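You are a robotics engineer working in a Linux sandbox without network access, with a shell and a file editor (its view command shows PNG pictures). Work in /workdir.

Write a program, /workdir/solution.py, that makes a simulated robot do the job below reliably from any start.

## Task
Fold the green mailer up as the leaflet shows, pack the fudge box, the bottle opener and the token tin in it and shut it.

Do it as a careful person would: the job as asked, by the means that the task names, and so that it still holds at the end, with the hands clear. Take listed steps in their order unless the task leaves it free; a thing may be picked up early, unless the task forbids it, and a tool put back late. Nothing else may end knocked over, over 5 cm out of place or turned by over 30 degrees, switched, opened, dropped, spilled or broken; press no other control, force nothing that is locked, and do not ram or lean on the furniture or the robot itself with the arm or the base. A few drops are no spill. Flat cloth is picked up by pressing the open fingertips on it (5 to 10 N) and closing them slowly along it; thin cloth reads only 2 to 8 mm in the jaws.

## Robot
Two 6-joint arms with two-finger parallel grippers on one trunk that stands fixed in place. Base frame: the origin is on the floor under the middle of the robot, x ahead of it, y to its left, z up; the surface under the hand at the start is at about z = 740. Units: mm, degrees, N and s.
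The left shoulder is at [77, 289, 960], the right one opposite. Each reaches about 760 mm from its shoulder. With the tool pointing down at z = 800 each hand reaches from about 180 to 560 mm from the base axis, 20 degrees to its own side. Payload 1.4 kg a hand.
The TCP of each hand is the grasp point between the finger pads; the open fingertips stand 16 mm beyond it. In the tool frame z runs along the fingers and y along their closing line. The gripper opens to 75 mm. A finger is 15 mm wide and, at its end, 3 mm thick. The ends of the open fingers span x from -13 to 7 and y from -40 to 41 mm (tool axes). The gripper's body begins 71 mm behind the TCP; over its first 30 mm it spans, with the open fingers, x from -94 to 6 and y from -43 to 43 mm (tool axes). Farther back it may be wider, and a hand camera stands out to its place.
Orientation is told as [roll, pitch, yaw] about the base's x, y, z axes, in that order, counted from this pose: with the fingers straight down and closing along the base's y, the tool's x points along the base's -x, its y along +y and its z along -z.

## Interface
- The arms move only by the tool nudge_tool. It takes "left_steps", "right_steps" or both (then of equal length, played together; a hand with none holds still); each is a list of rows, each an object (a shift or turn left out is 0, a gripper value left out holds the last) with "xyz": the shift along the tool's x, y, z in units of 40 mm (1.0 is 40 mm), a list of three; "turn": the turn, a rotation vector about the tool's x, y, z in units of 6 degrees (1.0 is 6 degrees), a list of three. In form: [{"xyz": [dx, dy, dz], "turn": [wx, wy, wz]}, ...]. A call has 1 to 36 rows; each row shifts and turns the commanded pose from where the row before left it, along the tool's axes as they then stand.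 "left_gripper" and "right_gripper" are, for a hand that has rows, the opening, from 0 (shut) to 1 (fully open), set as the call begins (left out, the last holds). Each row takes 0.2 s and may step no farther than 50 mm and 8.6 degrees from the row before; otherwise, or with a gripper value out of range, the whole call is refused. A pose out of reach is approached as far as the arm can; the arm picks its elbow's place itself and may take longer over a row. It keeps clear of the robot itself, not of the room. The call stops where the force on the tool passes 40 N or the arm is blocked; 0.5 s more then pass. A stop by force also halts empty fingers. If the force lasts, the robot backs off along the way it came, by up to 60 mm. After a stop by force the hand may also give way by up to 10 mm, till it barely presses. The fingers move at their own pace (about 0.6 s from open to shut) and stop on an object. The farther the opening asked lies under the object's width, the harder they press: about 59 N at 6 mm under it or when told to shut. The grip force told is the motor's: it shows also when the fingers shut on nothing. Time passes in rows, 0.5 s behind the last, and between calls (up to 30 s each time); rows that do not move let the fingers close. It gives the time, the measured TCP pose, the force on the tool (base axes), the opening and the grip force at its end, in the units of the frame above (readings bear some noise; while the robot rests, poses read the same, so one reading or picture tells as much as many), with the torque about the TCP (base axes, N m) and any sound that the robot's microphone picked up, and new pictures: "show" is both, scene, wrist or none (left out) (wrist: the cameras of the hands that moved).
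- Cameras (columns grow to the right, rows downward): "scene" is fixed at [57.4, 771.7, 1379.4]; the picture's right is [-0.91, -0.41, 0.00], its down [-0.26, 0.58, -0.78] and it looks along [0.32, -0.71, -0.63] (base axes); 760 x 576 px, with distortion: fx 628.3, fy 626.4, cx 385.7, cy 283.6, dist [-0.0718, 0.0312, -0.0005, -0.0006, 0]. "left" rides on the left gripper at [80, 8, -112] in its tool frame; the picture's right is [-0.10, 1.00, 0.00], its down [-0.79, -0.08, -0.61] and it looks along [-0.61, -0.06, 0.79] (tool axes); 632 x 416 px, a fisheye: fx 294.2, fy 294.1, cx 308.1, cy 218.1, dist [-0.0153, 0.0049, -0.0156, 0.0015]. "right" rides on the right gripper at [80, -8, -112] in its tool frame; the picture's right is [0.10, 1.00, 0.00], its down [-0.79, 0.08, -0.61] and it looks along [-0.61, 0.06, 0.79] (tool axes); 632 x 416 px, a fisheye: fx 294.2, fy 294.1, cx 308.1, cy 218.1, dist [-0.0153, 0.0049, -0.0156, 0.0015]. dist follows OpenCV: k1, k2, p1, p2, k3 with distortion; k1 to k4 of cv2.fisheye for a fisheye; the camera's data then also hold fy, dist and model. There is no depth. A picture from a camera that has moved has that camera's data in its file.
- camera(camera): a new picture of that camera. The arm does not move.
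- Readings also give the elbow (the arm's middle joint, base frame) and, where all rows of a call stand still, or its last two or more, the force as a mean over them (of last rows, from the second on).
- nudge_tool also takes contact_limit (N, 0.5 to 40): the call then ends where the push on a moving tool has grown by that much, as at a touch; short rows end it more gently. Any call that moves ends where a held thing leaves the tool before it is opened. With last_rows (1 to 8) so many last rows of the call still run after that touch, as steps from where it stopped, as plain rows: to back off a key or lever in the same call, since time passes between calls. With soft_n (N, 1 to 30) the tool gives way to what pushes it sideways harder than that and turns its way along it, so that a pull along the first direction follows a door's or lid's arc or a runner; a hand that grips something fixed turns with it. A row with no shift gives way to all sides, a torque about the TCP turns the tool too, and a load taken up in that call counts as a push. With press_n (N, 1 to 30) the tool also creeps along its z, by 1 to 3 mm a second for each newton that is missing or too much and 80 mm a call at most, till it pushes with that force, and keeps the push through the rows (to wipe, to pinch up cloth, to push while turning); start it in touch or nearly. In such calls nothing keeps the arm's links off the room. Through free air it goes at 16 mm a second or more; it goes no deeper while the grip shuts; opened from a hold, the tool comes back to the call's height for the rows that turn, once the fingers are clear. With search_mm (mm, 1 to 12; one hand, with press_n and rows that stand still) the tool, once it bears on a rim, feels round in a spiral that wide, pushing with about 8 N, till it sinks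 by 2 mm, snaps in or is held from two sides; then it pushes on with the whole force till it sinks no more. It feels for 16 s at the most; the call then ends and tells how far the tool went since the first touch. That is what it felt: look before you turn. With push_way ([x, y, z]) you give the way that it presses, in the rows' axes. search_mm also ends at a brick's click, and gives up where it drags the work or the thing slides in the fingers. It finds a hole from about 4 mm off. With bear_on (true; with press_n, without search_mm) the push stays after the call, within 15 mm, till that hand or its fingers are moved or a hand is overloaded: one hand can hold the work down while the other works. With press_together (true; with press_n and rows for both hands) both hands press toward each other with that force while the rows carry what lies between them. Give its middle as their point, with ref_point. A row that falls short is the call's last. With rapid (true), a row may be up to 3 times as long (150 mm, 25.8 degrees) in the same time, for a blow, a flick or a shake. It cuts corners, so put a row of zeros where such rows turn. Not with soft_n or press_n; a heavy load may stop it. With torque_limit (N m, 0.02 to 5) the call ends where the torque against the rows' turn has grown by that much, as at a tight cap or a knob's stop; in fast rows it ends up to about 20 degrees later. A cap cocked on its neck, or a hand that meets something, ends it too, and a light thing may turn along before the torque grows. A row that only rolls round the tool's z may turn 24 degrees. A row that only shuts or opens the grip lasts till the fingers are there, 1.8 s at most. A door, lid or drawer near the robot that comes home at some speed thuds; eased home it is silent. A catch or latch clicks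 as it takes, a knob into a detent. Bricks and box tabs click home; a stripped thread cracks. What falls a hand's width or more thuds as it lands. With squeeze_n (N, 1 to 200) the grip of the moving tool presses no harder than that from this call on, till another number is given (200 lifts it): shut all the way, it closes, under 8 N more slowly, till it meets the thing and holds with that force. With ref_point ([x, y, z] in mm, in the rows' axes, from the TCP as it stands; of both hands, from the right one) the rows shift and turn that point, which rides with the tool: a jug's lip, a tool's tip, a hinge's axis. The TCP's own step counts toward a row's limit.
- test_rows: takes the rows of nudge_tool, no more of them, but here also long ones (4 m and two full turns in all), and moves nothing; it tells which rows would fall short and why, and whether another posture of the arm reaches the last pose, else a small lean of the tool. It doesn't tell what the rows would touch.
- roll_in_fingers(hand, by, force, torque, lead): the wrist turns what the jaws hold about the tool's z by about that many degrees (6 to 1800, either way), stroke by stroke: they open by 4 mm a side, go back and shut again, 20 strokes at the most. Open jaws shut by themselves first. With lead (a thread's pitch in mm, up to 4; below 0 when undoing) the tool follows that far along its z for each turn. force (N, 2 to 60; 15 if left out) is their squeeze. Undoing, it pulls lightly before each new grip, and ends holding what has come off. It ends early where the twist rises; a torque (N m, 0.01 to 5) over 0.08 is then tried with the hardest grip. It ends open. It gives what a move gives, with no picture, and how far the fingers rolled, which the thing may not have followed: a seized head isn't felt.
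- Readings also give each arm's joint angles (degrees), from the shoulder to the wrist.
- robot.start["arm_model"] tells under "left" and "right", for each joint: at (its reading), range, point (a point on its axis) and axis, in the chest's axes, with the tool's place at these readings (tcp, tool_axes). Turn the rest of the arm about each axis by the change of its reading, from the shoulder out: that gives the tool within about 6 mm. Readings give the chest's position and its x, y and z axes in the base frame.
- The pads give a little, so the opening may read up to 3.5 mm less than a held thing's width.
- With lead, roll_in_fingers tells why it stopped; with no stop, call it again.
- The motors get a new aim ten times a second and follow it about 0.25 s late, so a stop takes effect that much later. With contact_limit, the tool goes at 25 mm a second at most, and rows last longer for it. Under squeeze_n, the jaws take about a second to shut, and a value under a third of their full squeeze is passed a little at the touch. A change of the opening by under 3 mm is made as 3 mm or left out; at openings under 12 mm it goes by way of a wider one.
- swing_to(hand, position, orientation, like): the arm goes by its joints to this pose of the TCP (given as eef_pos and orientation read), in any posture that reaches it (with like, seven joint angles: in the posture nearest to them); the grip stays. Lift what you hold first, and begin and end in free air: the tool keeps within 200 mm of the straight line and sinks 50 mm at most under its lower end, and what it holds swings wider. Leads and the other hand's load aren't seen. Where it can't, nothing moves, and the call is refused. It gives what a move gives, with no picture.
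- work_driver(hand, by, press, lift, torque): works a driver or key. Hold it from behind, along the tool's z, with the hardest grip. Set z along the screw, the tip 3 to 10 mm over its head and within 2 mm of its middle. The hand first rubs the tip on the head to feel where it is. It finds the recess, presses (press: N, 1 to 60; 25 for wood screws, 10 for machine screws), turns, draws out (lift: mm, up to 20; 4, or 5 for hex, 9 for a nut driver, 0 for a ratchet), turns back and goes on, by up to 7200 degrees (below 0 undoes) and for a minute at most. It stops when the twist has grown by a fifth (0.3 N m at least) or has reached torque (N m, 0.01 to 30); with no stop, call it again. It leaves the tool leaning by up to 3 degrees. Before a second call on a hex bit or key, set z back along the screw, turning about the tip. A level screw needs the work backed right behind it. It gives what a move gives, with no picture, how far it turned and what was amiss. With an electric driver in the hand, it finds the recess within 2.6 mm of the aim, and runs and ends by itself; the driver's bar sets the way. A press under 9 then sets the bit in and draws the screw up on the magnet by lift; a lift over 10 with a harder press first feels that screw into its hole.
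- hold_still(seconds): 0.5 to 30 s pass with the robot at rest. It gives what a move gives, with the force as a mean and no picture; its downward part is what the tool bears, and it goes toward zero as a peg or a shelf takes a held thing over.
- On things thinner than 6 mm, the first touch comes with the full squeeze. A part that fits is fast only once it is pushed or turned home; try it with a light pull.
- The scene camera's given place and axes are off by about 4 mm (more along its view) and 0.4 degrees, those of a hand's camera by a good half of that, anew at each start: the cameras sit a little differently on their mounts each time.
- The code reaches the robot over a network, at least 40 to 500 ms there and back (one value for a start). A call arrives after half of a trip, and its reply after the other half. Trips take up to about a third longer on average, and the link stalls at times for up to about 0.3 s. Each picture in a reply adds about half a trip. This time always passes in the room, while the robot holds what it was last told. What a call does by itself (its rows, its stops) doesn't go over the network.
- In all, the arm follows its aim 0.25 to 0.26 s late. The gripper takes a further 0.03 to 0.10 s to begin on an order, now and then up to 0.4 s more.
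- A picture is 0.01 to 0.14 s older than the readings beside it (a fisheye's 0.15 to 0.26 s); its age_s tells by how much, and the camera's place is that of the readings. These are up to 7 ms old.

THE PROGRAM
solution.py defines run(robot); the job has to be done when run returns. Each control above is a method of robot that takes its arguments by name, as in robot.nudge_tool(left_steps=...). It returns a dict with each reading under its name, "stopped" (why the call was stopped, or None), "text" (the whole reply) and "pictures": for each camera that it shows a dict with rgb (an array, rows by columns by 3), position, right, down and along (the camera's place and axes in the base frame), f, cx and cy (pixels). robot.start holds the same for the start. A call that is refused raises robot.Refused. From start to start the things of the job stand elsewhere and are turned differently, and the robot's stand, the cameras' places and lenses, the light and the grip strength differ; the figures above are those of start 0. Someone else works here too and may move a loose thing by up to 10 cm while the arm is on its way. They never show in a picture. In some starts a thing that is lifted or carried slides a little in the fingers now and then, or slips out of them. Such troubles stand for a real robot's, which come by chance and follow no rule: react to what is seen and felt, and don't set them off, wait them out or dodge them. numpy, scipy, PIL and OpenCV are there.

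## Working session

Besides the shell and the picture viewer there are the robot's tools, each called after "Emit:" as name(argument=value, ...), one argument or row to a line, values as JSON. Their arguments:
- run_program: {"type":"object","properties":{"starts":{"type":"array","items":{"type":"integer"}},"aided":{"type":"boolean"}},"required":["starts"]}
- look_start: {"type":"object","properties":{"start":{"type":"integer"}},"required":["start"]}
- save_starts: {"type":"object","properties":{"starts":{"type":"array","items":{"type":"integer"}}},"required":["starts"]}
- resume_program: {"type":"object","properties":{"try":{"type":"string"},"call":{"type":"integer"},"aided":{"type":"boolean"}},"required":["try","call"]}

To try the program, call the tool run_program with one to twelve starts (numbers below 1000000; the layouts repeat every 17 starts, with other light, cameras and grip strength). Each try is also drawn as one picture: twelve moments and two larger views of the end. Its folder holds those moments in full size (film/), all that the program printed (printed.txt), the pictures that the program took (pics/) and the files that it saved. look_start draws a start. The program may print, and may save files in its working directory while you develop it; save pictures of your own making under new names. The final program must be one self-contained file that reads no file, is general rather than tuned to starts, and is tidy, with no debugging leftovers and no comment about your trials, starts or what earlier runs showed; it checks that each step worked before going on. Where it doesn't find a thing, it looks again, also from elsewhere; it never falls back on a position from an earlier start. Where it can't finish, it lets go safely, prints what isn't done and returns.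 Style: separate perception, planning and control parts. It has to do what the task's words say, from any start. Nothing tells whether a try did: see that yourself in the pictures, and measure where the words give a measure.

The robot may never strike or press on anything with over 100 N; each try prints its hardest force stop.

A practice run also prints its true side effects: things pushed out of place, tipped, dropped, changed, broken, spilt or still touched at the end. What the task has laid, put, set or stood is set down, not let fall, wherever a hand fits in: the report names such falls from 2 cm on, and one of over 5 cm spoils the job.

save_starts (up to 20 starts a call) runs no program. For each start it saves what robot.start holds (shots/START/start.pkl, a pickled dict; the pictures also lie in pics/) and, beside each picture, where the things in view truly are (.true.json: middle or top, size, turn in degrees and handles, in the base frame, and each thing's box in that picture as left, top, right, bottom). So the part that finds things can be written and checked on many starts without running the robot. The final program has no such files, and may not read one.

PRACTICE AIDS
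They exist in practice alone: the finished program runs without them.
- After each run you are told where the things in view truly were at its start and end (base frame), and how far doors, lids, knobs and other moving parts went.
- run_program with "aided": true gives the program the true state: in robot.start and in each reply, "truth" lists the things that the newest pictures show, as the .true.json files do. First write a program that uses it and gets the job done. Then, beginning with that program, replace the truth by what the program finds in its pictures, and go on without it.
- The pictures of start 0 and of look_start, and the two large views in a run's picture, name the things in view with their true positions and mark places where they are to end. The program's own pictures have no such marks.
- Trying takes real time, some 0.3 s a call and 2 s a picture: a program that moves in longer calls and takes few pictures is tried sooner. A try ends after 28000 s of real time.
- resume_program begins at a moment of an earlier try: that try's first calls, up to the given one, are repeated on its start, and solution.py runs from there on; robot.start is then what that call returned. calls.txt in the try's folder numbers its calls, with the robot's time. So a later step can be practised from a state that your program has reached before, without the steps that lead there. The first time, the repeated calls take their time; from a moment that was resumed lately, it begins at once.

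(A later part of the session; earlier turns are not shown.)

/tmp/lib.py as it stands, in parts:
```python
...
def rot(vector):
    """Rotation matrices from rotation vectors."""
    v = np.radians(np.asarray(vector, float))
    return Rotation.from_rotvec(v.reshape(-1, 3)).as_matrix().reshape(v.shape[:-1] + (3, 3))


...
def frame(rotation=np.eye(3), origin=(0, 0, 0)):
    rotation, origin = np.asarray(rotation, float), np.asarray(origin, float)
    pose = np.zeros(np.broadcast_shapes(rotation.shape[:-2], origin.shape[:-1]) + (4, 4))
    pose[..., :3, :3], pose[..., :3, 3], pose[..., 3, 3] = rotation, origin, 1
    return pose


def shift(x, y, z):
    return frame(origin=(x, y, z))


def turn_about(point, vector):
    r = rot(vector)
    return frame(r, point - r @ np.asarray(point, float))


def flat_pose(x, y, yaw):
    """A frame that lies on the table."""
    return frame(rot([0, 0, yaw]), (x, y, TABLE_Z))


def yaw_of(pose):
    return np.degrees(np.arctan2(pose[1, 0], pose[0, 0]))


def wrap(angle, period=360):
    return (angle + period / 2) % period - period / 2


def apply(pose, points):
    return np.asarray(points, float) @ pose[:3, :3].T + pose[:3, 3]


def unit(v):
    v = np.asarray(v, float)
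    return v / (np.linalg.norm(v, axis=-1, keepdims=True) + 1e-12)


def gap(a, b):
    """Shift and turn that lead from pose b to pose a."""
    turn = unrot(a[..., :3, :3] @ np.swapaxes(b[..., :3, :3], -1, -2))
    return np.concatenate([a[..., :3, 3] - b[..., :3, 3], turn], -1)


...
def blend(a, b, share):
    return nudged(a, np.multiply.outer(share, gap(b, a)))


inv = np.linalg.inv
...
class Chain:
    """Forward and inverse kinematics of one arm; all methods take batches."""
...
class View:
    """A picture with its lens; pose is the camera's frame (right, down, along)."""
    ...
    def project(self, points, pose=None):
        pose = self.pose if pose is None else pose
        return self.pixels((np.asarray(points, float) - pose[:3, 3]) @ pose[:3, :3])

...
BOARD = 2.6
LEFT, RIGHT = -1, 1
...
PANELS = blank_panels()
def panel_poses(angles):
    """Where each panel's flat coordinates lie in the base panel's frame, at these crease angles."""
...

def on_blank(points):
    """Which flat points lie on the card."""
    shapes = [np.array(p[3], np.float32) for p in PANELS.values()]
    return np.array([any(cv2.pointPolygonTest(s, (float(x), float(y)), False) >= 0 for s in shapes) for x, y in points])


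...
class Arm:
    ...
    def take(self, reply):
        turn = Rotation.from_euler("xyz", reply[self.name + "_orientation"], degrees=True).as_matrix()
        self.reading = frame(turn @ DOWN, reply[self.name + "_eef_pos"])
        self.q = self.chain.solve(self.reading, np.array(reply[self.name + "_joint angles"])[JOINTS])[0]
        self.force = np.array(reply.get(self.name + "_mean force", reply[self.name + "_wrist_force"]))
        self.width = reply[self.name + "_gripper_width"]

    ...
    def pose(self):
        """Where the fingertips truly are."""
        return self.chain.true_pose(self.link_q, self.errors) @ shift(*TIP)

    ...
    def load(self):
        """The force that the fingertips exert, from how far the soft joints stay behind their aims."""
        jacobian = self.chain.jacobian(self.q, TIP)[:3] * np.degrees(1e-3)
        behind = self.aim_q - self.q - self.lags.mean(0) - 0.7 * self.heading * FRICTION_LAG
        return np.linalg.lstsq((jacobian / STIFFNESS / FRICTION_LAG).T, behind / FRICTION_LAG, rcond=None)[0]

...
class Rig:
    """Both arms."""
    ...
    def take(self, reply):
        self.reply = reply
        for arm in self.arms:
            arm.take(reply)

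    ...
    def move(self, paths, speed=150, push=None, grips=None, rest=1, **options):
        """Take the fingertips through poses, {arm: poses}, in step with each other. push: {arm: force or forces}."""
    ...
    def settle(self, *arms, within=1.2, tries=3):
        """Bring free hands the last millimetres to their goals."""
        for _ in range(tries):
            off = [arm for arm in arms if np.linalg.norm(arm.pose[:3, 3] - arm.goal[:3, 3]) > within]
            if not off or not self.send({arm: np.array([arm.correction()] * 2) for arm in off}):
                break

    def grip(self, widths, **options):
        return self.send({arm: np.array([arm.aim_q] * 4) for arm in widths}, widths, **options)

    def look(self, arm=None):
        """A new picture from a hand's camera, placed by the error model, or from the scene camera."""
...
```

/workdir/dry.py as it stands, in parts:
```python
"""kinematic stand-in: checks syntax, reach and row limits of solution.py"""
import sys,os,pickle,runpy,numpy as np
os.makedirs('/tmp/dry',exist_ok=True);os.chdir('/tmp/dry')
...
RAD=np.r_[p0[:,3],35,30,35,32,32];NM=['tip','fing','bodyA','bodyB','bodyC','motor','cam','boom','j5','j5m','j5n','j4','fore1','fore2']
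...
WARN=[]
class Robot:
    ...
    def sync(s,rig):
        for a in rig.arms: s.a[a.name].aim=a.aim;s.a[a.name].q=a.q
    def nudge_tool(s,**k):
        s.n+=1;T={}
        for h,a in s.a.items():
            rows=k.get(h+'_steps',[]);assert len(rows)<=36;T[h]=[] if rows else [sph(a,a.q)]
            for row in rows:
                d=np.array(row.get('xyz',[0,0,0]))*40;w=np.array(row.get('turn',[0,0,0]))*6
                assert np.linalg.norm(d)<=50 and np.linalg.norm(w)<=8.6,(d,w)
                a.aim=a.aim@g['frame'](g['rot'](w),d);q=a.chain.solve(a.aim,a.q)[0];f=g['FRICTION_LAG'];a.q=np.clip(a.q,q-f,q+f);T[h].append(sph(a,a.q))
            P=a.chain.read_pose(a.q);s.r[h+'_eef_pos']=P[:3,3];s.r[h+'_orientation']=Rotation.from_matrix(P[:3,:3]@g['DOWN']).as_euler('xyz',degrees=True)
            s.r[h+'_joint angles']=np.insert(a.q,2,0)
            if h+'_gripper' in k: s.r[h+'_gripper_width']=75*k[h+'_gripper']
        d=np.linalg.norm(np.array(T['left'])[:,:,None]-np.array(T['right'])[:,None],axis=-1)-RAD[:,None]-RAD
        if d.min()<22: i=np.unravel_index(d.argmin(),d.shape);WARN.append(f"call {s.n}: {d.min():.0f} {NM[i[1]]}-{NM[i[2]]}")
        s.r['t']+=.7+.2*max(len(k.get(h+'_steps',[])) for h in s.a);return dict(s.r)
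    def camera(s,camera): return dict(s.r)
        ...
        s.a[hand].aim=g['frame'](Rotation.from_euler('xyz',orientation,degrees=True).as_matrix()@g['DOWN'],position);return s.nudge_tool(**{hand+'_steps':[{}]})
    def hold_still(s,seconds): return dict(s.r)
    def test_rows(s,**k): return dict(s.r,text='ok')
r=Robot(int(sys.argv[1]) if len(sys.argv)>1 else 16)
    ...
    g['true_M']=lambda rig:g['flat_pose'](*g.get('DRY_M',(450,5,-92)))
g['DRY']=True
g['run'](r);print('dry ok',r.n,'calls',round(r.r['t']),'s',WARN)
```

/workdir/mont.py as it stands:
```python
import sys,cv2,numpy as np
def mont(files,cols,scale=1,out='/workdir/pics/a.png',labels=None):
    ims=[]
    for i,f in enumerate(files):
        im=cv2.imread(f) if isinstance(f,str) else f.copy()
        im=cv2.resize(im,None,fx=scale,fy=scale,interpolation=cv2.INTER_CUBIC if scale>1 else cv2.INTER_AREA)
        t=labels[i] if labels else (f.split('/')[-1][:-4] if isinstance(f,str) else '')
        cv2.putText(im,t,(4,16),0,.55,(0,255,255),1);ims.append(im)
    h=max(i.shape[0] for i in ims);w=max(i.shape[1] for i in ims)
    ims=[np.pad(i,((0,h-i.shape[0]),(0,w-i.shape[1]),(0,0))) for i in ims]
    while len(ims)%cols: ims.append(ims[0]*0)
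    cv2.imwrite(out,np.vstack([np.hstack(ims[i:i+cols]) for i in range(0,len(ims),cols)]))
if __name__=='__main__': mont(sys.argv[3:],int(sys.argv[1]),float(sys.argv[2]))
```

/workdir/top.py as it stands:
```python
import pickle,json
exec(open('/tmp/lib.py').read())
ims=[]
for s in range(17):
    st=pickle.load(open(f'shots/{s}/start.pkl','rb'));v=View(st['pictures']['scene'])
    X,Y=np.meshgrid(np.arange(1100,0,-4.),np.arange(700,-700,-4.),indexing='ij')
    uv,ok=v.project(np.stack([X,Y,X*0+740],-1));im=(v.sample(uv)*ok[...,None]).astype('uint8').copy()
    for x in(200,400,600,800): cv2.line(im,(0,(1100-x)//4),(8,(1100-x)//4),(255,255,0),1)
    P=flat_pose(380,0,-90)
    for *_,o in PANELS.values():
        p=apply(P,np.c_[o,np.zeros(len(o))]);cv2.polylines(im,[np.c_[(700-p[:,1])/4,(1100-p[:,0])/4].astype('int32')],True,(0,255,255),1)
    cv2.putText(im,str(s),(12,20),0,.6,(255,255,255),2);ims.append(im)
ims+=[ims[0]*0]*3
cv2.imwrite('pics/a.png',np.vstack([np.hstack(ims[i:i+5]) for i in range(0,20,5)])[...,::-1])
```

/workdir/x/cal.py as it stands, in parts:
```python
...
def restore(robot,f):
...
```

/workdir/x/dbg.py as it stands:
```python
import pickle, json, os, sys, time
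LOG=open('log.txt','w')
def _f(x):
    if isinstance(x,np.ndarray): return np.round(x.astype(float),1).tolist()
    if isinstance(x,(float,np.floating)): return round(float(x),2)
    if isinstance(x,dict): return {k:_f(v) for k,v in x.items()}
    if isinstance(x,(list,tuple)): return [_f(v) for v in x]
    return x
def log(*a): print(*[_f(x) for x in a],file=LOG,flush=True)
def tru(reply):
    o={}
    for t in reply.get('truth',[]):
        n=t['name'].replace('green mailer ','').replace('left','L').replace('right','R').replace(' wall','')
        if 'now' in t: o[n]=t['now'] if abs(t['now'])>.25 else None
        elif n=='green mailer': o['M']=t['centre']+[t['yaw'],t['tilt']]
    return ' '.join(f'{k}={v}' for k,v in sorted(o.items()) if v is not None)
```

View /workdir/runs/016_start16/film/09_260s.png

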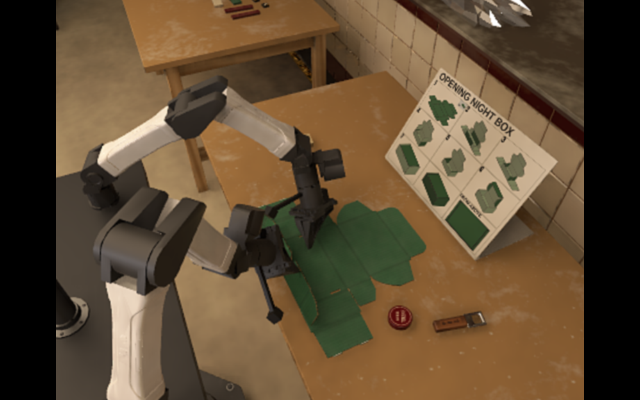

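```bash
cd /workdir
python3 - <<'E'
import re
s=open('src/f_ctl.py').read()
s=s.replace("np.array([arm.aim_q] * 4)","arm.aim_q[None]")
s+='''

class Bench:
    """The mailer's frame; with side -1 it is mirrored, so that one plan serves both ends."""

    def __init__(self, box, side=1):
        self.frame = box @ np.diag([side, 1.0, 1, 1])
        self.flip = np.diag([1, side, 1.0, 1])

    def place(self, poses):
        return self.frame @ np.asarray(poses) @ self.flip

    def hand(self, points, yaw, lean=(0, 0)):
        return self.place(hand(points, yaw, lean))

    def vector(self, v):
        return np.asarray(v, float) @ self.frame[:3, :3].T

    def wrench(self, force, lever):
        force = self.vector(force)
        return np.concatenate([force, np.cross(self.vector(lever), force) / 1000])

    def tip(self, arm):
        return apply(inv(self.frame), arm.pose[:3, 3])
'''
open('src/f_ctl.py','w').write(s)
s=open('src/d_mailer.py').read()
s=s.replace('''def on_blank(points):''','''def on_panel(name, angles, point):
    """Where a point of a panel, given in flat coordinates, lies at these crease angles."""
    return apply(panel_poses(angles)[name], point)


def on_blank(points):''')
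open('src/d_mailer.py','w').write(s)
E
cat > src/g_job.py <<'E'


# ======================================================================
# Control: the steps of the job
# ======================================================================

UP = np.array([0.0, 0, 1])
TABLE_FRICTION = 0.35


def wall_force(angle, lever=52, width=190):
    """The push that holds a crease at this angle."""
    return 2.26 * width * np.radians(0.45 * angle + 5.5) / lever


class Job:
    def __init__(self, rig):
        self.rig = rig
        self.box = None
        self.angles = {}

    def arm_at(self, side):
        """The arm on the robot's left (-1) or right (1)."""
        return self.rig.left if side == LEFT else self.rig.right

    def lift(self, *arms, by=60):
        self.rig.move({arm: shift(0, 0, by) @ arm.goal for arm in arms})

    def park(self, *arms):
        self.rig.move({arm: hand([300, 380 if arm is self.rig.left else -380, 960]) for arm in arms}, speed=220)

    def come_down(self, poses, height=70, **options):
        """From above, and slowly for the last bit."""
        self.rig.move({arm: [shift(0, 0, height) @ p, shift(0, 0, 15) @ p] for arm, p in poses.items()},
                      speed=180, rest=2, **options)
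        self.rig.move({arm: shift(0, 0, 2) @ p for arm, p in poses.items()}, speed=40)

    def slide(self, spots, target, press=9):
        """Press a fingertip of each hand on the card, {arm: (spot, lean)}, and carry it to the target pose."""
        shares = np.linspace(0, 1, 9)
        boxes = blend(self.box, target, shares)
        ways = {arm: hand(np.array([apply(b, [*spot, BOARD]) for b in boxes]), 0, lean) for arm, (spot, lean) in spots.items()}
        self.come_down({arm: way[0] for arm, way in ways.items()}, 110, grips={arm: 0 for arm in ways})
        self.rig.move({arm: way[0] for arm, way in ways.items()}, push={arm: -press * UP for arm in ways})
        self.rig.move({arm: way[1:] for arm, way in ways.items()}, speed=70, rest=2,
                      push={arm: press * (TABLE_FRICTION * unit(np.diff(way[:, :3, 3], axis=0)) - UP) for arm, way in ways.items()})
        self.rig.move({arm: shift(0, 0, 6) @ arm.pose for arm in ways}, speed=40)
        self.lift(*ways, by=110)
        self.box = target

    def turn_sideways(self):
        target = flat_pose(430, 20, 0)
        turn = wrap(yaw_of(target) - yaw_of(self.box))
        across = rot([0, 0, -turn / 2 - yaw_of(self.box)])[:2, 1]
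        ring = 14 * np.array([[1, 0], [0, 1], [-1, 0], [0, -1]])
        spots = {}
        for side in (LEFT, RIGHT):
            spot = next(p for p in np.outer(np.arange(150, 0, -5), -side * across) if on_blank(p + ring).all())
            spots[self.arm_at(side)] = spot, (-20, -15 * side)
        self.slide(spots, target)
        self.locate()

    def pinch_up(self, arm, bench, heel, out, yaw, lean, squeeze=9):
        """Raise a flat flap a little: one pad stands on the card behind its crease, the other takes its edge."""
        rig = self.rig
        heel, out = np.array([*heel, BOARD]), np.array([*out, 0.0])
        axis = np.cross(out, UP)
        stance = turn_about(heel, -2 * axis) @ hand(heel + 37.5 * out + 3 * UP, yaw, lean)
        rig.move({arm: bench.place([shift(0, 0, 60) @ stance, shift(0, 0, 12) @ stance])}, grips={arm: 75}, rest=2,
                 squeeze_n=squeeze)
        rig.settle(arm)
        rig.move({arm: bench.place(stance)}, speed=30)
        stance = shift(0, 0, -3) @ stance
        rig.move({arm: bench.place(stance)}, push={arm: bench.wrench(-20 * UP, -10 * out)}, speed=40, rest=2)
        rig.grip({arm: 0})
        note("shut", arm, bench)
        stance = shift(*(max(arm.width, 64) / 2 - 37.5) * out) @ stance
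        tilts = [turn_about(heel, a * axis) @ stance for a in (9, 18, 27, 36)]
        rig.move({arm: bench.place(tilts)}, push={arm: bench.wrench(-20 * UP - 5 * out, -35 * out)}, speed=70)
        note("tilted", arm, bench)
        rig.grip({arm: 75})
        rig.move({arm: bench.place(shift(*(25 * out + 60 * UP)) @ tilts[-1])}, speed=100, squeeze_n=200)
        note("pinched", arm, bench)

    def sweep(self, worker, poses, forces, holder, stand, speed=60, rest=1):
        """One hand pushes along poses while the other pins the base against that push."""
        forces = np.zeros((len(poses), 3)) + forces
        return self.rig.move({worker: poses, holder: [stand] * len(poses)}, speed=speed, rest=rest,
                             push={worker: forces, holder: forces * [-1, -1, 0] - 25 * UP})

    def overfold(self, name, bench, worker, grip, holder, stand, start, end=142):
        """Press a long wall far past upright and hold it there, so that it springs back to upright."""
        way = np.sign(PANELS[name][1][1])

        def tip(angle):
            return on_panel(name, {name: angle}, [0, way * 111, -3.2]) + [along, 0, 0]

        def push(angle):
            return bench.vector(wall_force(angle) * unit(tip(angle + 1) - tip(angle - 1)))

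        along = 30 if name == "front" else 0
        angles = np.linspace(start, end, 7)
        self.sweep(worker, bench.hand([tip(a) for a in angles], *grip), [push(a) for a in angles], holder, stand, rest=3)
        note("over", worker, bench)
        self.rig.take(self.rig.robot.hold_still(seconds=6))
        note("held", worker, bench)
        back = [tip(a) + [0, 6 * way, 0] for a in (125, 105, 85)] + [[along, way * 95, 60]]
        self.sweep(worker, bench.hand(back, *grip), 0, holder, stand, speed=100)
        note("let go", worker, bench)

    def sideways_bench(self):
        """With +x toward the robot; also the arms by the front wall and by the lid."""
        near = -np.sign(self.box[0, 0])
        return Bench(self.box, near), self.arm_at(-near), self.arm_at(near)

    def fold_front(self):
        bench, worker, holder = self.sideways_bench()
        self.rig.move({holder: bench.hand([40, 150, 110], 180, (15, 25))})
        self.pinch_up(worker, bench, (30, -50), (0, -1), 180, (22, 0))
        self.locate()
        bench, worker, holder = self.sideways_bench()
        grip, stand = (170, (15, -45)), bench.hand([20, 30, 2], 180, (15, 25))
        self.come_down({worker: bench.hand([30, -134, 3], *grip), holder: stand}, grips={worker: 0, holder: 0})
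        self.sweep(worker, bench.hand([[30, -134, 5], [30, -112, 5]], *grip), bench.vector([0, 1, 0]), holder, stand, 40, 2)
        note("under", worker, bench)
        angles = np.array([25, 35, 45, 55, 65])
        tips = [on_panel("front", {"front": a}, [30, -122, -3.2]) - 11 * unit([0, -0.5, 1]) for a in angles]
        normals = np.column_stack([0 * angles, np.sin(np.radians(angles)), np.cos(np.radians(angles))])
        self.sweep(worker, bench.hand(tips, *grip), bench.vector(wall_force(angles, 62)[:, None] * normals), holder, stand)
        note("raised", worker, bench)
        self.overfold("front", bench, worker, grip, holder, stand, 72)
        self.lift(worker, holder, by=90)
        self.locate()

    def fold_back(self):
        bench, holder, worker = self.sideways_bench()
        self.pinch_up(worker, bench, (0, 227.5), (0, 1), 180, (22, 0))
        self.locate()
        bench, holder, worker = self.sideways_bench()
        grip, stand = (180, (8, 52)), bench.hand([0, -18, 2], 180, (18, -8))
        self.come_down({worker: bench.hand([0, 307, 3], *grip), holder: stand}, 100, grips={worker: 0, holder: 0})
        self.sweep(worker, bench.hand([[0, 307, 5], [0, 284, 5]], *grip), bench.vector([0, -1, 0]), holder, stand, 40, 2)
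        note("under", worker, bench)
        tips = [on_panel("tuck", {"back": 38 * t, "lid": 27 * t, "tuck": 10 + 7 * t}, [0, 294.4, -3.2])
                - 14 * unit([0, 0.7, 1]) for t in np.linspace(0.15, 1, 7)]
        self.sweep(worker, bench.hand(tips, *grip), 0, holder, stand, 80)
        note("raised", worker, bench)
        tips = [on_panel("lid", {"back": b, "lid": l}, [0, y, -3.2]) for b, l, y in ((48, 26, 215), (58, 22, 170), (68, 14, 130))]
        self.sweep(worker, bench.hand(tips, *grip), bench.vector([[0, -1, 0.5], [0, -2.5, 0.5], [0, -4, 1]]), holder, stand, 80)
        note("slid", worker, bench)
        self.overfold("back", bench, worker, grip, holder, stand, 75)
        self.rig.move({worker: bench.hand([0, 230, 80], *grip), holder: shift(0, 0, 110) @ holder.goal})
        self.locate()

    def turn_square(self):
        bench, far_arm, near_arm = self.sideways_bench()
        near = -np.sign(self.box[0, 0])
        self.rig.move({near_arm: [bench.hand([200, 250, 110], 180, (10, 10)), bench.hand([220, 100, 110], 180, (10, 0))]})
        self.slide({far_arm: ((-near * 150, 5), (-28, 15 * near)), near_arm: ((near * 200, -10), (-10, 0))}, flat_pose(400, 0, -90))
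        self.locate()

    STEPS = ["turn_sideways", "fold_front", "fold_back", "turn_square"]
E
cat > x/dev.py <<'E'
JOB=None
def note(t,arm=None,bench=None):
    rig=JOB.rig;x=[]
    if arm:
        B=bench.frame[:3,:3].T
        x=[bench.tip(arm),'lag',B@gap(arm.goal,arm.pose)[:3],'load',B@arm.load,'w',arm.width]
    s=[l for l in rig.reply['text'].split('\n') if 'sound' in l or 'heard' in l]
    log(round(rig.reply['t'],1),t,*x,tru(rig.reply),*s)
def true_locate(self):
    if globals().get('DRY'): return
    self.rig.look();T=self.rig.seen['truth'];self.rig.reply=dict(self.rig.reply,truth=T)
    t=[t for t in T if t['name']=='green mailer']
    if t:self.box=flat_pose(*t[0]['centre'][:2],t[0]['yaw'])
    note('located')
if AID: Job.locate=true_locate
def state(job): return ({a.name:{n:v for n,v in a.__dict__.items() if n!='chain'} for a in job.rig.arms},{k:v for k,v in job.__dict__.items() if k!='rig'})
def run(robot):
    global JOB
    if FROM=='cal':
        rig,k=restore(robot,'/workdir/runs/005_start16/cal.pkl');job=Job(rig);job.box=k['M']
    elif FROM:
        S=pickle.load(open(FROM,'rb'));rig=Rig.__new__(Rig);rig.robot=robot;rig.reply=robot.start;rig.arms=S['arms'];job=Job(rig)
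        for i,n in enumerate(('left','right')):
            a=Arm.__new__(Arm);a.__dict__=S['arms'][i];c=Chain.__new__(Chain);c.__dict__=a.chain;a.chain=c;setattr(rig,n,a)
        rig.arms=[rig.left,rig.right];job.__dict__.update(S['job'])
    else: job=Job(Rig(robot));rig=job.rig
    JOB=job
    if hasattr(robot,'sync'): robot.sync(rig)
    def mark(n):
        pickle.dump(dict(arms=[dict(a.__dict__,chain=a.chain.__dict__) for a in rig.arms],job={k:v for k,v in job.__dict__.items() if k!='rig'},t=rig.reply['t']),open(n.replace(' ','_')+'.pkl','wb'))
        log('==',n,rig.reply['t'])
    S=[s if isinstance(s,str) else s for s in Job.STEPS];i=S.index(FIRST);j=S.index(LAST)
    try:
        for s in S[i:j+1]:
            mark(s);w=s.split();getattr(job,w[0])(*map(int,w[1:]))
        mark('end')
    except Trouble as e: log('TROUBLE',e);print('trouble',e)
E
cat > mk <<'E'
#!/usr/bin/env python3
"""./mk RUN[:mark] FIRST LAST [noaid]: RUN = run number, 'cal' or '-'"""
import sys,glob,os,pickle,subprocess
os.chdir('/workdir');run,first,last=sys.argv[1:4];aid='noaid' not in sys.argv;frm=None;start=16
if run=='cal': frm='cal';print('resume 005_start16 call 35')
elif run[0]=='-': start=int(run[1:] or 16)
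else:
    run,_,m=run.partition(':');d=glob.glob(f'/workdir/runs/{int(run):03d}_*')[0];start=int(d.split('start')[1])
    frm=f"{d}/{(m or first).replace(' ','_')}.pkl"
    if not os.path.exists(frm): frm=d+'/end.pkl'
    t=pickle.load(open(frm,'rb'))['t'];C=[l.split() for l in open(d+'/calls.txt') if l.split() and l.split()[0].isdigit()]
    c=min(C,key=lambda c:abs(float(c[1])-t));print('resume',os.path.basename(d),'call',c[0],'t',t,c[1],os.path.basename(frm))
src=''.join(open(f).read() for f in sorted(glob.glob('src/[a-y]_*.py')))
open('/tmp/lib.py','w').write(src)
open('solution.py','w').write(src+open('x/dbg.py').read()+open('x/cal.py').read()+f'FROM={frm!r};FIRST={first!r};LAST={last!r};AID={aid}\n'+open('x/dev.py').read())
if 'nodry' not in sys.argv: print(subprocess.run(['python3','dry.py',str(start%17)],capture_output=True,text=True,stdin=subprocess.DEVNULL,).stdout[-1500:])
E
python3 - <<'E'
s=open('/workdir/dry.py').read()
s=s.replace("import sys,os","import sys;sys.stderr=sys.stdout\nimport sys,os")
s=s.replace("        s.r['t']+=.7","""        for h in T:
            z=np.array(T[h])[:,2:,2]-RAD[2:]-740
            if z.min()<8: WARN.append(f"call {s.n}: table {z.min():.0f} {h} {NM[2+z.min(0).argmin()]}")
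        s.r['t']+=.7""")
s=s.replace("    def hold_still(s,seconds): return dict(s.r)","    def hold_still(s,seconds): s.r['t']+=seconds;return dict(s.r)")
s=s.replace("WARN.append(f\"call {s.n}: {d.min():.0f}","WARN.append(f\"{where()}: {d.min():.0f}").replace("f\"call {s.n}: table","f\"{where()}: table")
s=s.replace("WARN=[]","""WARN=[]
import traceback
def where(): return '/'.join(f'{f.name}' for f in traceback.extract_stack()[3:-2] if f.name not in('move','send'))+str([f.lineno for f in traceback.extract_stack()[3:4]])""")
open('/workdir/dry.py','w').write(s)
E
./mk cal turn_sideways turn_square; cat /tmp/dry/log.txt | grep -E 'TROUBLE|=='
```

```text
resume 005_start16 call 35
dry ok 43 calls 111 s ['sweep[659]: table 6 left bodyA', 'sweep[659]: table 6 left bodyA', 'overfold/sweep[674]: table 5 left bodyA', 'overfold/sweep[679]: table 5 left bodyA', 'sweep[659]: table -4 right bodyB', 'sweep[659]: table -5 right bodyB', 'sweep[659]: table -5 right bodyB', 'overfold/sweep[674]: -2 tip-bodyB', 'overfold/sweep[674]: table -5 right bodyA', 'overfold/sweep[679]: 15 tip-bodyB', 'overfold/sweep[679]: table -5 right bodyB', '[516]: table 1 right bodyB']

== turn_sideways 0.0
== fold_front 14.6
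== fold_back 51.5
== turn_square 93.0
== end 110.7
```

```bash
cd /workdir && cat /tmp/dry/log.txt | cut -c1-150; sed -n 516p solution.py
```

```text
== turn_sideways 0.0
== fold_front 14.6
22.3 shut [71.6, -117.3, -47.5] lag [-41.6, 29.7, 48.8] load [1.2, -0.6, 0.4] w 0.0 
25.4 tilted [73.4, -65.7, -38.9] lag [-43.4, -11.1, 59.3] load [-0.1, 0.2, 0.5] w 0.0 
28.4 pinched [30.0, -101.7, 80.4] lag [-0.0, 0.0, -0.0] load [0.4, -0.6, 0.4] w 75.0 
36.9 under [31.1, -108.8, 6.9] lag [-1.1, -3.2, -1.9] load [-0.8, 0.9, -0.7] w 0.0 
38.8 raised [32.5, -70.2, 60.4] lag [-2.5, -14.5, -13.7] load [-0.0, 0.3, 0.1] w 0.0 
41.3 over [47.5, -15.1, 21.5] lag [-17.5, -5.7, 15.3] load [-0.7, 1.1, -0.7] w 0.0 
47.3 held [47.5, -15.1, 21.5] lag [-17.5, -5.7, 15.3] load [-0.7, 1.1, -0.7] w 0.0 
49.2 let go [30.0, -95.0, 60.0] lag [0.0, -0.0, -0.0] load [0.8, -1.0, 0.7] w 0.0 
== fold_back 51.5
58.3 shut [50.4, 272.8, -36.5] lag [-50.4, -7.8, 37.8] load [3.0, 0.3, 2.3] w 0.0 
61.4 tilted [46.8, 228.1, -29.7] lag [-46.8, 26.1, 50.1] load [0.3, -0.2, 0.8] w 0.0 
64.4 pinched [2.2, 279.8, 79.1] lag [-2.2, -0.6, 1.3] load [-0.1, 0.1, -0.1] w 75.0 
73.3 under [0.1, 280.7, 6.2] lag [-0.2, 3.3, -1.2] load [-0.2, -0.3, -0.1] w 0.0 
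77.2 raised [0.1, 160.9, 190.0] lag [-0.1, 0.7, -0.9] load [-0.4, -0.5, -0.6] w 0.0 
79.9 slid [3.8, 76.4, 77.2] lag [-3.8, 11.8, -10.2] load [-0.1, -0.5, -0.2] w 0.0 
82.6 over [16.4, 17.1, 16.6] lag [-16.4, 3.7, 20.3] load [-0.7, -1.0, -0.3] w 0.0 
88.6 held [16.4, 17.1, 16.6] lag [-16.4, 3.7, 20.3] load [-0.7, -1.0, -0.3] w 0.0 
90.5 let go [-0.0, 95.0, 60.0] lag [0.0, 0.0, -0.0] load [0.3, 0.6, 0.5] w 0.0 
== turn_square 93.0
== end 110.7
        done = self.send(aims, grips, **options)
```

```bash
cd /workdir && sed -i "s/^g\['DRY'\]=True/g['DRY']=True;g['STIFFNESS']*=1000/" dry.py && ./mk cal turn_sideways turn_square
```

```text
resume 005_start16 call 35
dry ok 43 calls 105 s ['overfold/sweep[674]: 11 tip-fing']
```

```bash
cd /workdir && sed -i 's/bench.hand(\[0, -18, 2\], 180, (18, -8))/bench.hand([25, -18, 2], 180, (18, -8))/' src/g_job.py && ./mk cal turn_sideways turn_square
```

```text
resume 005_start16 call 35
dry ok 43 calls 105 s ['overfold/sweep[674]: 12 tip-fing']
```

Emit:
resume_program(
  try="005_start16",
  call=35,
  aided=true,
)

```text
start 16: the program crashed; ended at 81 s after 0 calls; force stops 0; side effects: none; picture: runs/017_start16/film.png
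truly, at the start (base frame, mm): green mailer middle [448.0, 8.0, 741.0], turned -94.0 degrees; fudge box middle [599.0, 433.0, 748.0], turned 173.0 degrees; green mailer inside top [452.0, 7.0, 743.0], turned -94.0 degrees; bottle opener middle [699.0, -274.0, 748.0], turned -14.0 degrees; token tin middle [587.0, -212.0, 748.0], turned 62.0 degrees; green mailer left front ear middle [367.0, 134.0, 741.0], turned to -0.0 degrees (shut 90.0, open 0.0); green mailer front wall middle [358.0, 13.0, 741.0], turned to -0.0 degrees (shut 90.0, open 0.0); green mailer left outer wall middle [456.0, 137.0, 741.0], turned to -0.0 degrees (shut 90.0, open 0.0); green mailer left wall top middle [459.0, 172.0, 741.0], turned to 0.0 degrees (shut 90.0, open 0.0); green mailer right front ear middle [351.0, -108.0, 741.0], turned to -0.0 degrees (shut 90.0, open 0.0); green mailer left inner wall middle [461.0, 206.0, 741.0], turned to 0.0 degrees (shut 90.0, open 0.0); green mailer left back ear middle [545.0, 123.0, 741.0], turned to 0.0 degrees (shut 90.0, open 0.0); green mailer right outer wall middle [440.0, -122.0, 741.0], turned to -0.0 degrees (shut 90.0, open 0.0); green mailer back wall middle [538.0, 2.0, 741.0], turned to -0.0 degrees (shut 90.0, open 0.0); green mailer right wall top middle [437.0, -157.0, 741.0], turned to 0.0 degrees (shut 90.0, open 0.0); green mailer right inner wall middle [435.0, -191.0, 741.0], turned to 0.0 degrees (shut 90.0, open 0.0)
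truly, at the end (base frame, mm): green mailer middle [448.0, 8.0, 741.0], turned -94.0 degrees; fudge box middle [599.0, 433.0, 748.0], turned 173.0 degrees; green mailer inside top [452.0, 7.0, 743.0], turned -94.0 degrees; bottle opener middle [699.0, -274.0, 748.0], turned -14.0 degrees; token tin middle [587.0, -212.0, 748.0], turned 62.0 degrees; green mailer right inner wall middle [435.0, -191.0, 741.0], turned to 0.0 degrees (shut 90.0, open 0.0); green mailer left inner wall middle [461.0, 206.0, 741.0], turned to 0.0 degrees (shut 90.0, open 0.0); green mailer left wall top middle [459.0, 172.0, 741.0], turned to 0.0 degrees (shut 90.0, open 0.0); green mailer right wall top middle [437.0, -157.0, 741.0], turned to 0.0 degrees (shut 90.0, open 0.0); green mailer left front ear middle [367.0, 134.0, 741.0], turned to -0.0 degrees (shut 90.0, open 0.0); green mailer left outer wall middle [456.0, 137.0, 741.0], turned to -0.0 degrees (shut 90.0, open 0.0); green mailer right outer wall middle [440.0, -122.0, 741.0], turned to -0.0 degrees (shut 90.0, open 0.0); green mailer right front ear middle [351.0, -108.0, 741.0], turned to -0.0 degrees (shut 90.0, open 0.0); green mailer right back ear middle [529.0, -119.0, 741.0], turned to 0.0 degrees (shut 90.0, open 0.0); green mailer left back ear middle [545.0, 123.0, 741.0], turned to 0.0 degrees (shut 90.0, open 0.0); green mailer front wall middle [358.0, 13.0, 741.0], turned to -0.0 degrees (shut 90.0, open 0.0)
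truly, parts that move: green mailer left front ear turns from 90 (shut) to 0 (open) degrees: -0 at the start, -0 to -0 on the way, -0 at the end; green mailer front wall turns from 90 (shut) to 0 (open) degrees: -0 at the start, -0 to -0 on the way, -0 at the end; green mailer left outer wall turns from 90 (shut) to 0 (open) degrees: -0 at the start, -0 to -0 on the way, -0 at the end; green mailer left wall top turns from 90 (shut) to 0 (open) degrees: 0 at the start, 0 to 0 on the way, 0 at the end; green mailer right front ear turns from 90 (shut) to 0 (open) degrees: -0 at the start, -0 to -0 on the way, -0 at the end; green mailer left inner wall turns from 90 (shut) to 0 (open) degrees: 0 at the start, 0 to 0 on the way, 0 at the end; green mailer left back ear turns from 90 (shut) to 0 (open) degrees: 0 at the start, 0 to 0 on the way, 0 at the end; green mailer right outer wall turns from 90 (shut) to 0 (open) degrees: -0 at the start, -0 to -0 on the way, -0 at the end
Traceback (most recent call last):
  File "solution.py", line 839, in run
    if hasattr(robot,'sync'): robot.sync(rig)
                              ~~~~~~~~~~^^^^^
TypeError: Robot.__getattr__.<locals>.call() takes 0 positional arguments but 1 was given
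```

```bash
cd /workdir && cat $(./last)/log.txt | cut -c1-250
```

```text
(no output)
```

```bash
cd /workdir && sed -i "s/if hasattr(robot,'sync'): robot.sync(rig)/if globals().get('DRY'): robot.sync(rig)/" x/dev.py && ./mk cal turn_sideways turn_square
```

```text
resume 005_start16 call 35
dry ok 43 calls 105 s ['overfold/sweep[674]: 12 tip-fing']
```

Emit:
resume_program(
  try="005_start16",
  call=35,
  aided=true,
)

```text
start 16: the program ran to its end; ended at 113 s after 15 calls; force stops 1, the hardest at 45 N; side effects: invite box front is still touched; picture: runs/018_start16/film.png
truly, at the start (base frame, mm): green mailer middle [448.0, 8.0, 741.0], turned -94.0 degrees; fudge box middle [599.0, 433.0, 748.0], turned 173.0 degrees; green mailer inside top [452.0, 7.0, 743.0], turned -94.0 degrees; bottle opener middle [699.0, -274.0, 748.0], turned -14.0 degrees; token tin middle [587.0, -212.0, 748.0], turned 62.0 degrees; green mailer left front ear middle [367.0, 134.0, 741.0], turned to -0.0 degrees (shut 90.0, open 0.0); green mailer front wall middle [358.0, 13.0, 741.0], turned to -0.0 degrees (shut 90.0, open 0.0); green mailer left outer wall middle [456.0, 137.0, 741.0], turned to -0.0 degrees (shut 90.0, open 0.0); green mailer left wall top middle [459.0, 172.0, 741.0], turned to 0.0 degrees (shut 90.0, open 0.0); green mailer right front ear middle [351.0, -108.0, 741.0], turned to -0.0 degrees (shut 90.0, open 0.0); green mailer left inner wall middle [461.0, 206.0, 741.0], turned to 0.0 degrees (shut 90.0, open 0.0); green mailer left back ear middle [545.0, 123.0, 741.0], turned to 0.0 degrees (shut 90.0, open 0.0); green mailer right outer wall middle [440.0, -122.0, 741.0], turned to -0.0 degrees (shut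 90.0, open 0.0); green mailer back wall middle [538.0, 2.0, 741.0], turned to -0.0 degrees (shut 90.0, open 0.0); green mailer right wall top middle [437.0, -157.0, 741.0], turned to 0.0 degrees (shut 90.0, open 0.0); green mailer right inner wall middle [435.0, -191.0, 741.0], turned to 0.0 degrees (shut 90.0, open 0.0)
truly, at the end (base frame, mm): green mailer middle [434.0, 48.0, 742.0], turned -25.0 degrees; fudge box middle [599.0, 433.0, 748.0], turned 173.0 degrees; green mailer inside top [436.0, 51.0, 743.0], turned -25.0 degrees; bottle opener middle [699.0, -274.0, 748.0], turned -14.0 degrees; token tin middle [587.0, -212.0, 748.0], turned 62.0 degrees; green mailer front wall middle [396.0, -34.0, 742.0], turned to 0.0 degrees (shut 90.0, open 0.0); green mailer left front ear middle [287.0, 19.0, 742.0], turned to 0.7 degrees (shut 90.0, open 0.0); green mailer left lid wing middle [412.0, 258.0, 742.0], turned to 0.9 degrees (shut 90.0, open 0.0); green mailer lid middle [511.0, 210.0, 742.0], turned to -0.0 degrees (shut 90.0, open 0.0); green mailer left back ear middle [363.0, 180.0, 742.0], turned to 0.1 degrees (shut 90.0, open 0.0); green mailer back wall middle [473.0, 130.0, 742.0], turned to -0.0 degrees (shut 90.0, open 0.0); green mailer left outer wall middle [317.0, 103.0, 742.0], turned to 0.1 degrees (shut 90.0, open 0.0); green mailer right front ear middle [506.0, -85.0, 742.0], turned to 0.0 degrees (shut 90.0, open 0.0); green mailer tuck flap middle [548.0, 287.0, 742.0], turned to 0.0 degrees (shut 90.0, open 0.0); green mailer left wall top middle [285.0, 118.0, 742.0], turned to 0.0 degrees (shut 90.0, open 0.0); green mailer right outer wall middle [552.0, -8.0, 742.0], turned to 0.1 degrees (shut 90.0, open 0.0)
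truly, parts that move: green mailer left front ear turns from 90 (shut) to 0 (open) degrees: -0 at the start, -0 to 0.8 on the way, 0.7 at the end; green mailer front wall turns from 90 (shut) to 0 (open) degrees: -0 at the start, -8.5 to 0.3 on the way, 0 at the end; green mailer left outer wall turns from 90 (shut) to 0 (open) degrees: -0 at the start, -1.3 to 0.3 on the way, 0.1 at the end; green mailer left wall top turns from 90 (shut) to 0 (open) degrees: 0 at the start, 0 to 0.1 on the way, 0 at the end; green mailer right front ear turns from 90 (shut) to 0 (open) degrees: -0 at the start, -0.1 to -0 on the way, 0 at the end; green mailer left inner wall turns from 90 (shut) to 0 (open) degrees: 0 at the start, -0.1 to 0 on the way, -0.1 at the end; green mailer left back ear turns from 90 (shut) to 0 (open) degrees: 0 at the start, -2.1 to 0.1 on the way, 0.1 at the end; green mailer right outer wall turns from 90 (shut) to 0 (open) degrees: -0 at the start, -0 to 0.4 on the way, 0.1 at the end
trouble the right hand cannot reach [372.  -8. 760.]
```

```bash
cd /workdir && cat $(./last)/log.txt | cut -c1-250
```

```text
== turn_sideways 81.3
STOP None ["left hand out of reach, approached as far as the arm can: row 18 (row 18: the arm would meet the robot's body; short by 4.0 mm and 0.0 degrees)"]
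95.3 located L front ear=0.8 L lid wing=0.9 L outer=-1.3 M=[433.0, 48.0, 742.0, -26.0, 0] front=0.3
== fold_front 95.3
STOP stopped in row 4 (right hand): the force on the tool passed its limit at 45 N (the readings are from after the stop); the commanded pose is now the measured one []
112.9 shut [14.5, -81.3, 6.7] lag [1.1, -3.0, -1.5] load [1.3, -0.7, 2.5] w 0.0 L front ear=0.7 L lid wing=0.9 M=[434.0, 48.0, 742.0, -25.0, 0]
TROUBLE the right hand cannot reach [372.  -8. 760.]
```

```bash
cd /workdir && d=$(./last); ls $d/film; cat $d/calls.txt | tail -16; python3 mont.py 3 0.8 $d/film/0[3-9]* $d/film/1*
```

```text
00_78s.png
01_85s.png
02_85s.png
03_92s.png
04_92s.png
05_96s.png
06_96s.png
07_101s.png
08_101s.png
09_107s.png
10_107s.png
11_113s.png
35 81.3 s nudge_tool
36 84.7 s nudge_tool
37 86.2 s nudge_tool
38 87.8 s nudge_tool
39 92.2 s nudge_tool
40 93.5 s nudge_tool
41 95.3 s nudge_tool
42 95.6 s camera
43 97.8 s nudge_tool
44 100.7 s nudge_tool
45 101.9 s nudge_tool
46 103.1 s nudge_tool
47 104.3 s nudge_tool
48 106.0 s nudge_tool
49 107.4 s nudge_tool
50 112.9 s nudge_tool
```

View /workdir/pics/a.png

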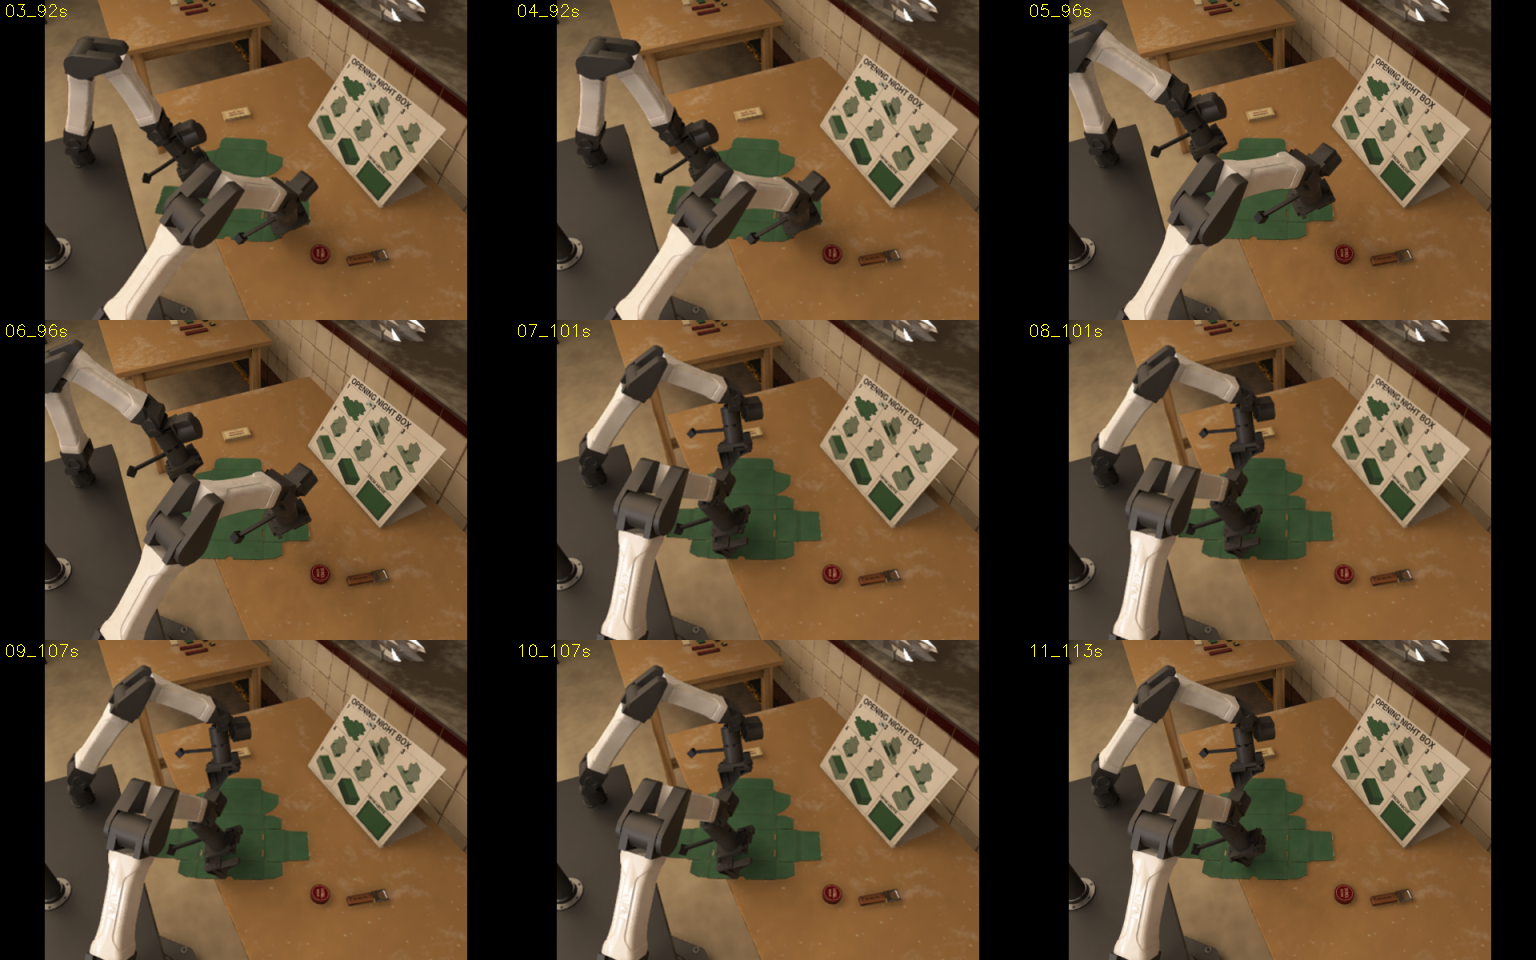

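```bash
cd /workdir && cat > /tmp/q.py <<'E'
import pickle
exec(open('/tmp/lib.py').read())
st=pickle.load(open('shots/0/start.pkl','rb'));v=View(st['pictures']['scene'])
def back(v,uv,z):
    return optimize.least_squares(lambda p:v.project([[*p,z]])[0][0]-uv,[100,100]).x.round()
for z in (740,780,820,860,890):
    print(z,[back(v,uv,z) for uv in [(560,425),(637,165),(688,275),(428,478),(688,570)]])
print(st['arm_model']['left']['point'])
for s in range(17):
    st=pickle.load(open(f'shots/{s}/start.pkl','rb'));print(s,st['chest position'],np.round(st['pictures']['scene']['position']))
E
python3 /tmp/q.py; python3 top.py
```

```text
740 [array([ 59., 224.]), array([  51., -534.]), array([ -73., -173.]), array([185., 365.]), array([-108.,  361.])]
780 [array([ 59., 259.]), array([  52., -452.]), array([ -65., -114.]), array([177., 390.]), array([-97., 387.])]
820 [array([ 59., 293.]), array([  52., -371.]), array([-57., -55.]), array([169., 416.]), array([-87., 413.])]
860 [array([ 59., 327.]), array([  52., -289.]), array([-49.,   5.]), array([161., 441.]), array([-77., 438.])]
890 [array([ 59., 353.]), array([  53., -228.]), array([-43.,  49.]), array([155., 460.]), array([-69., 458.])]
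[[60.0, 300.0, -40.9], [76.7, 289.0, 0.0], [76.7, 289.0, 0.0], [151.8, 239.3, 248.2], [362.1, 100.4, 258.9], [395.4, 78.4, 185.1], [362.8, 100.4, 149.6]]
0 [0.1, 0.0, 960.0] [  57.  772. 1379.]
1 [0.0, -0.1, 959.9] [ -18.  709. 1892.]
2 [-0.0, -0.1, 960.1] [-116. 1257. 1771.]
3 [-0.0, -0.0, 960.0] [-132. 1408. 1823.]
4 [-0.0, 0.1, 959.9] [  80.  -61. 1814.]
5 [0.1, 0.1, 960.0] [-129. 1402. 1788.]
6 [-0.1, 0.3, 960.1] [  75.  636. 1613.]
7 [0.0, -0.0, 959.9] [ 240.  615. 1485.]
8 [-0.1, -0.1, 960.1] [ 154.  574. 1559.]
9 [0.1, -0.0, 959.8] [ 325.  659. 1525.]
10 [-0.1, 0.1, 960.1] [ 175.  613. 1451.]
11 [0.0, -0.1, 960.1] [ 239.  233. 1832.]
12 [0.0, 0.0, 960.2] [-218. 1106. 2004.]
13 [-0.1, 0.0, 959.9] [ 134. 1198. 1555.]
14 [0.1, 0.0, 959.9] [ -288. -1266.  1867.]
15 [0.0, 0.1, 960.0] [-1.000e+00  8.200e+02  1.374e+03]
16 [-0.1, -0.0, 959.9] [ 228. -614. 1663.]
```

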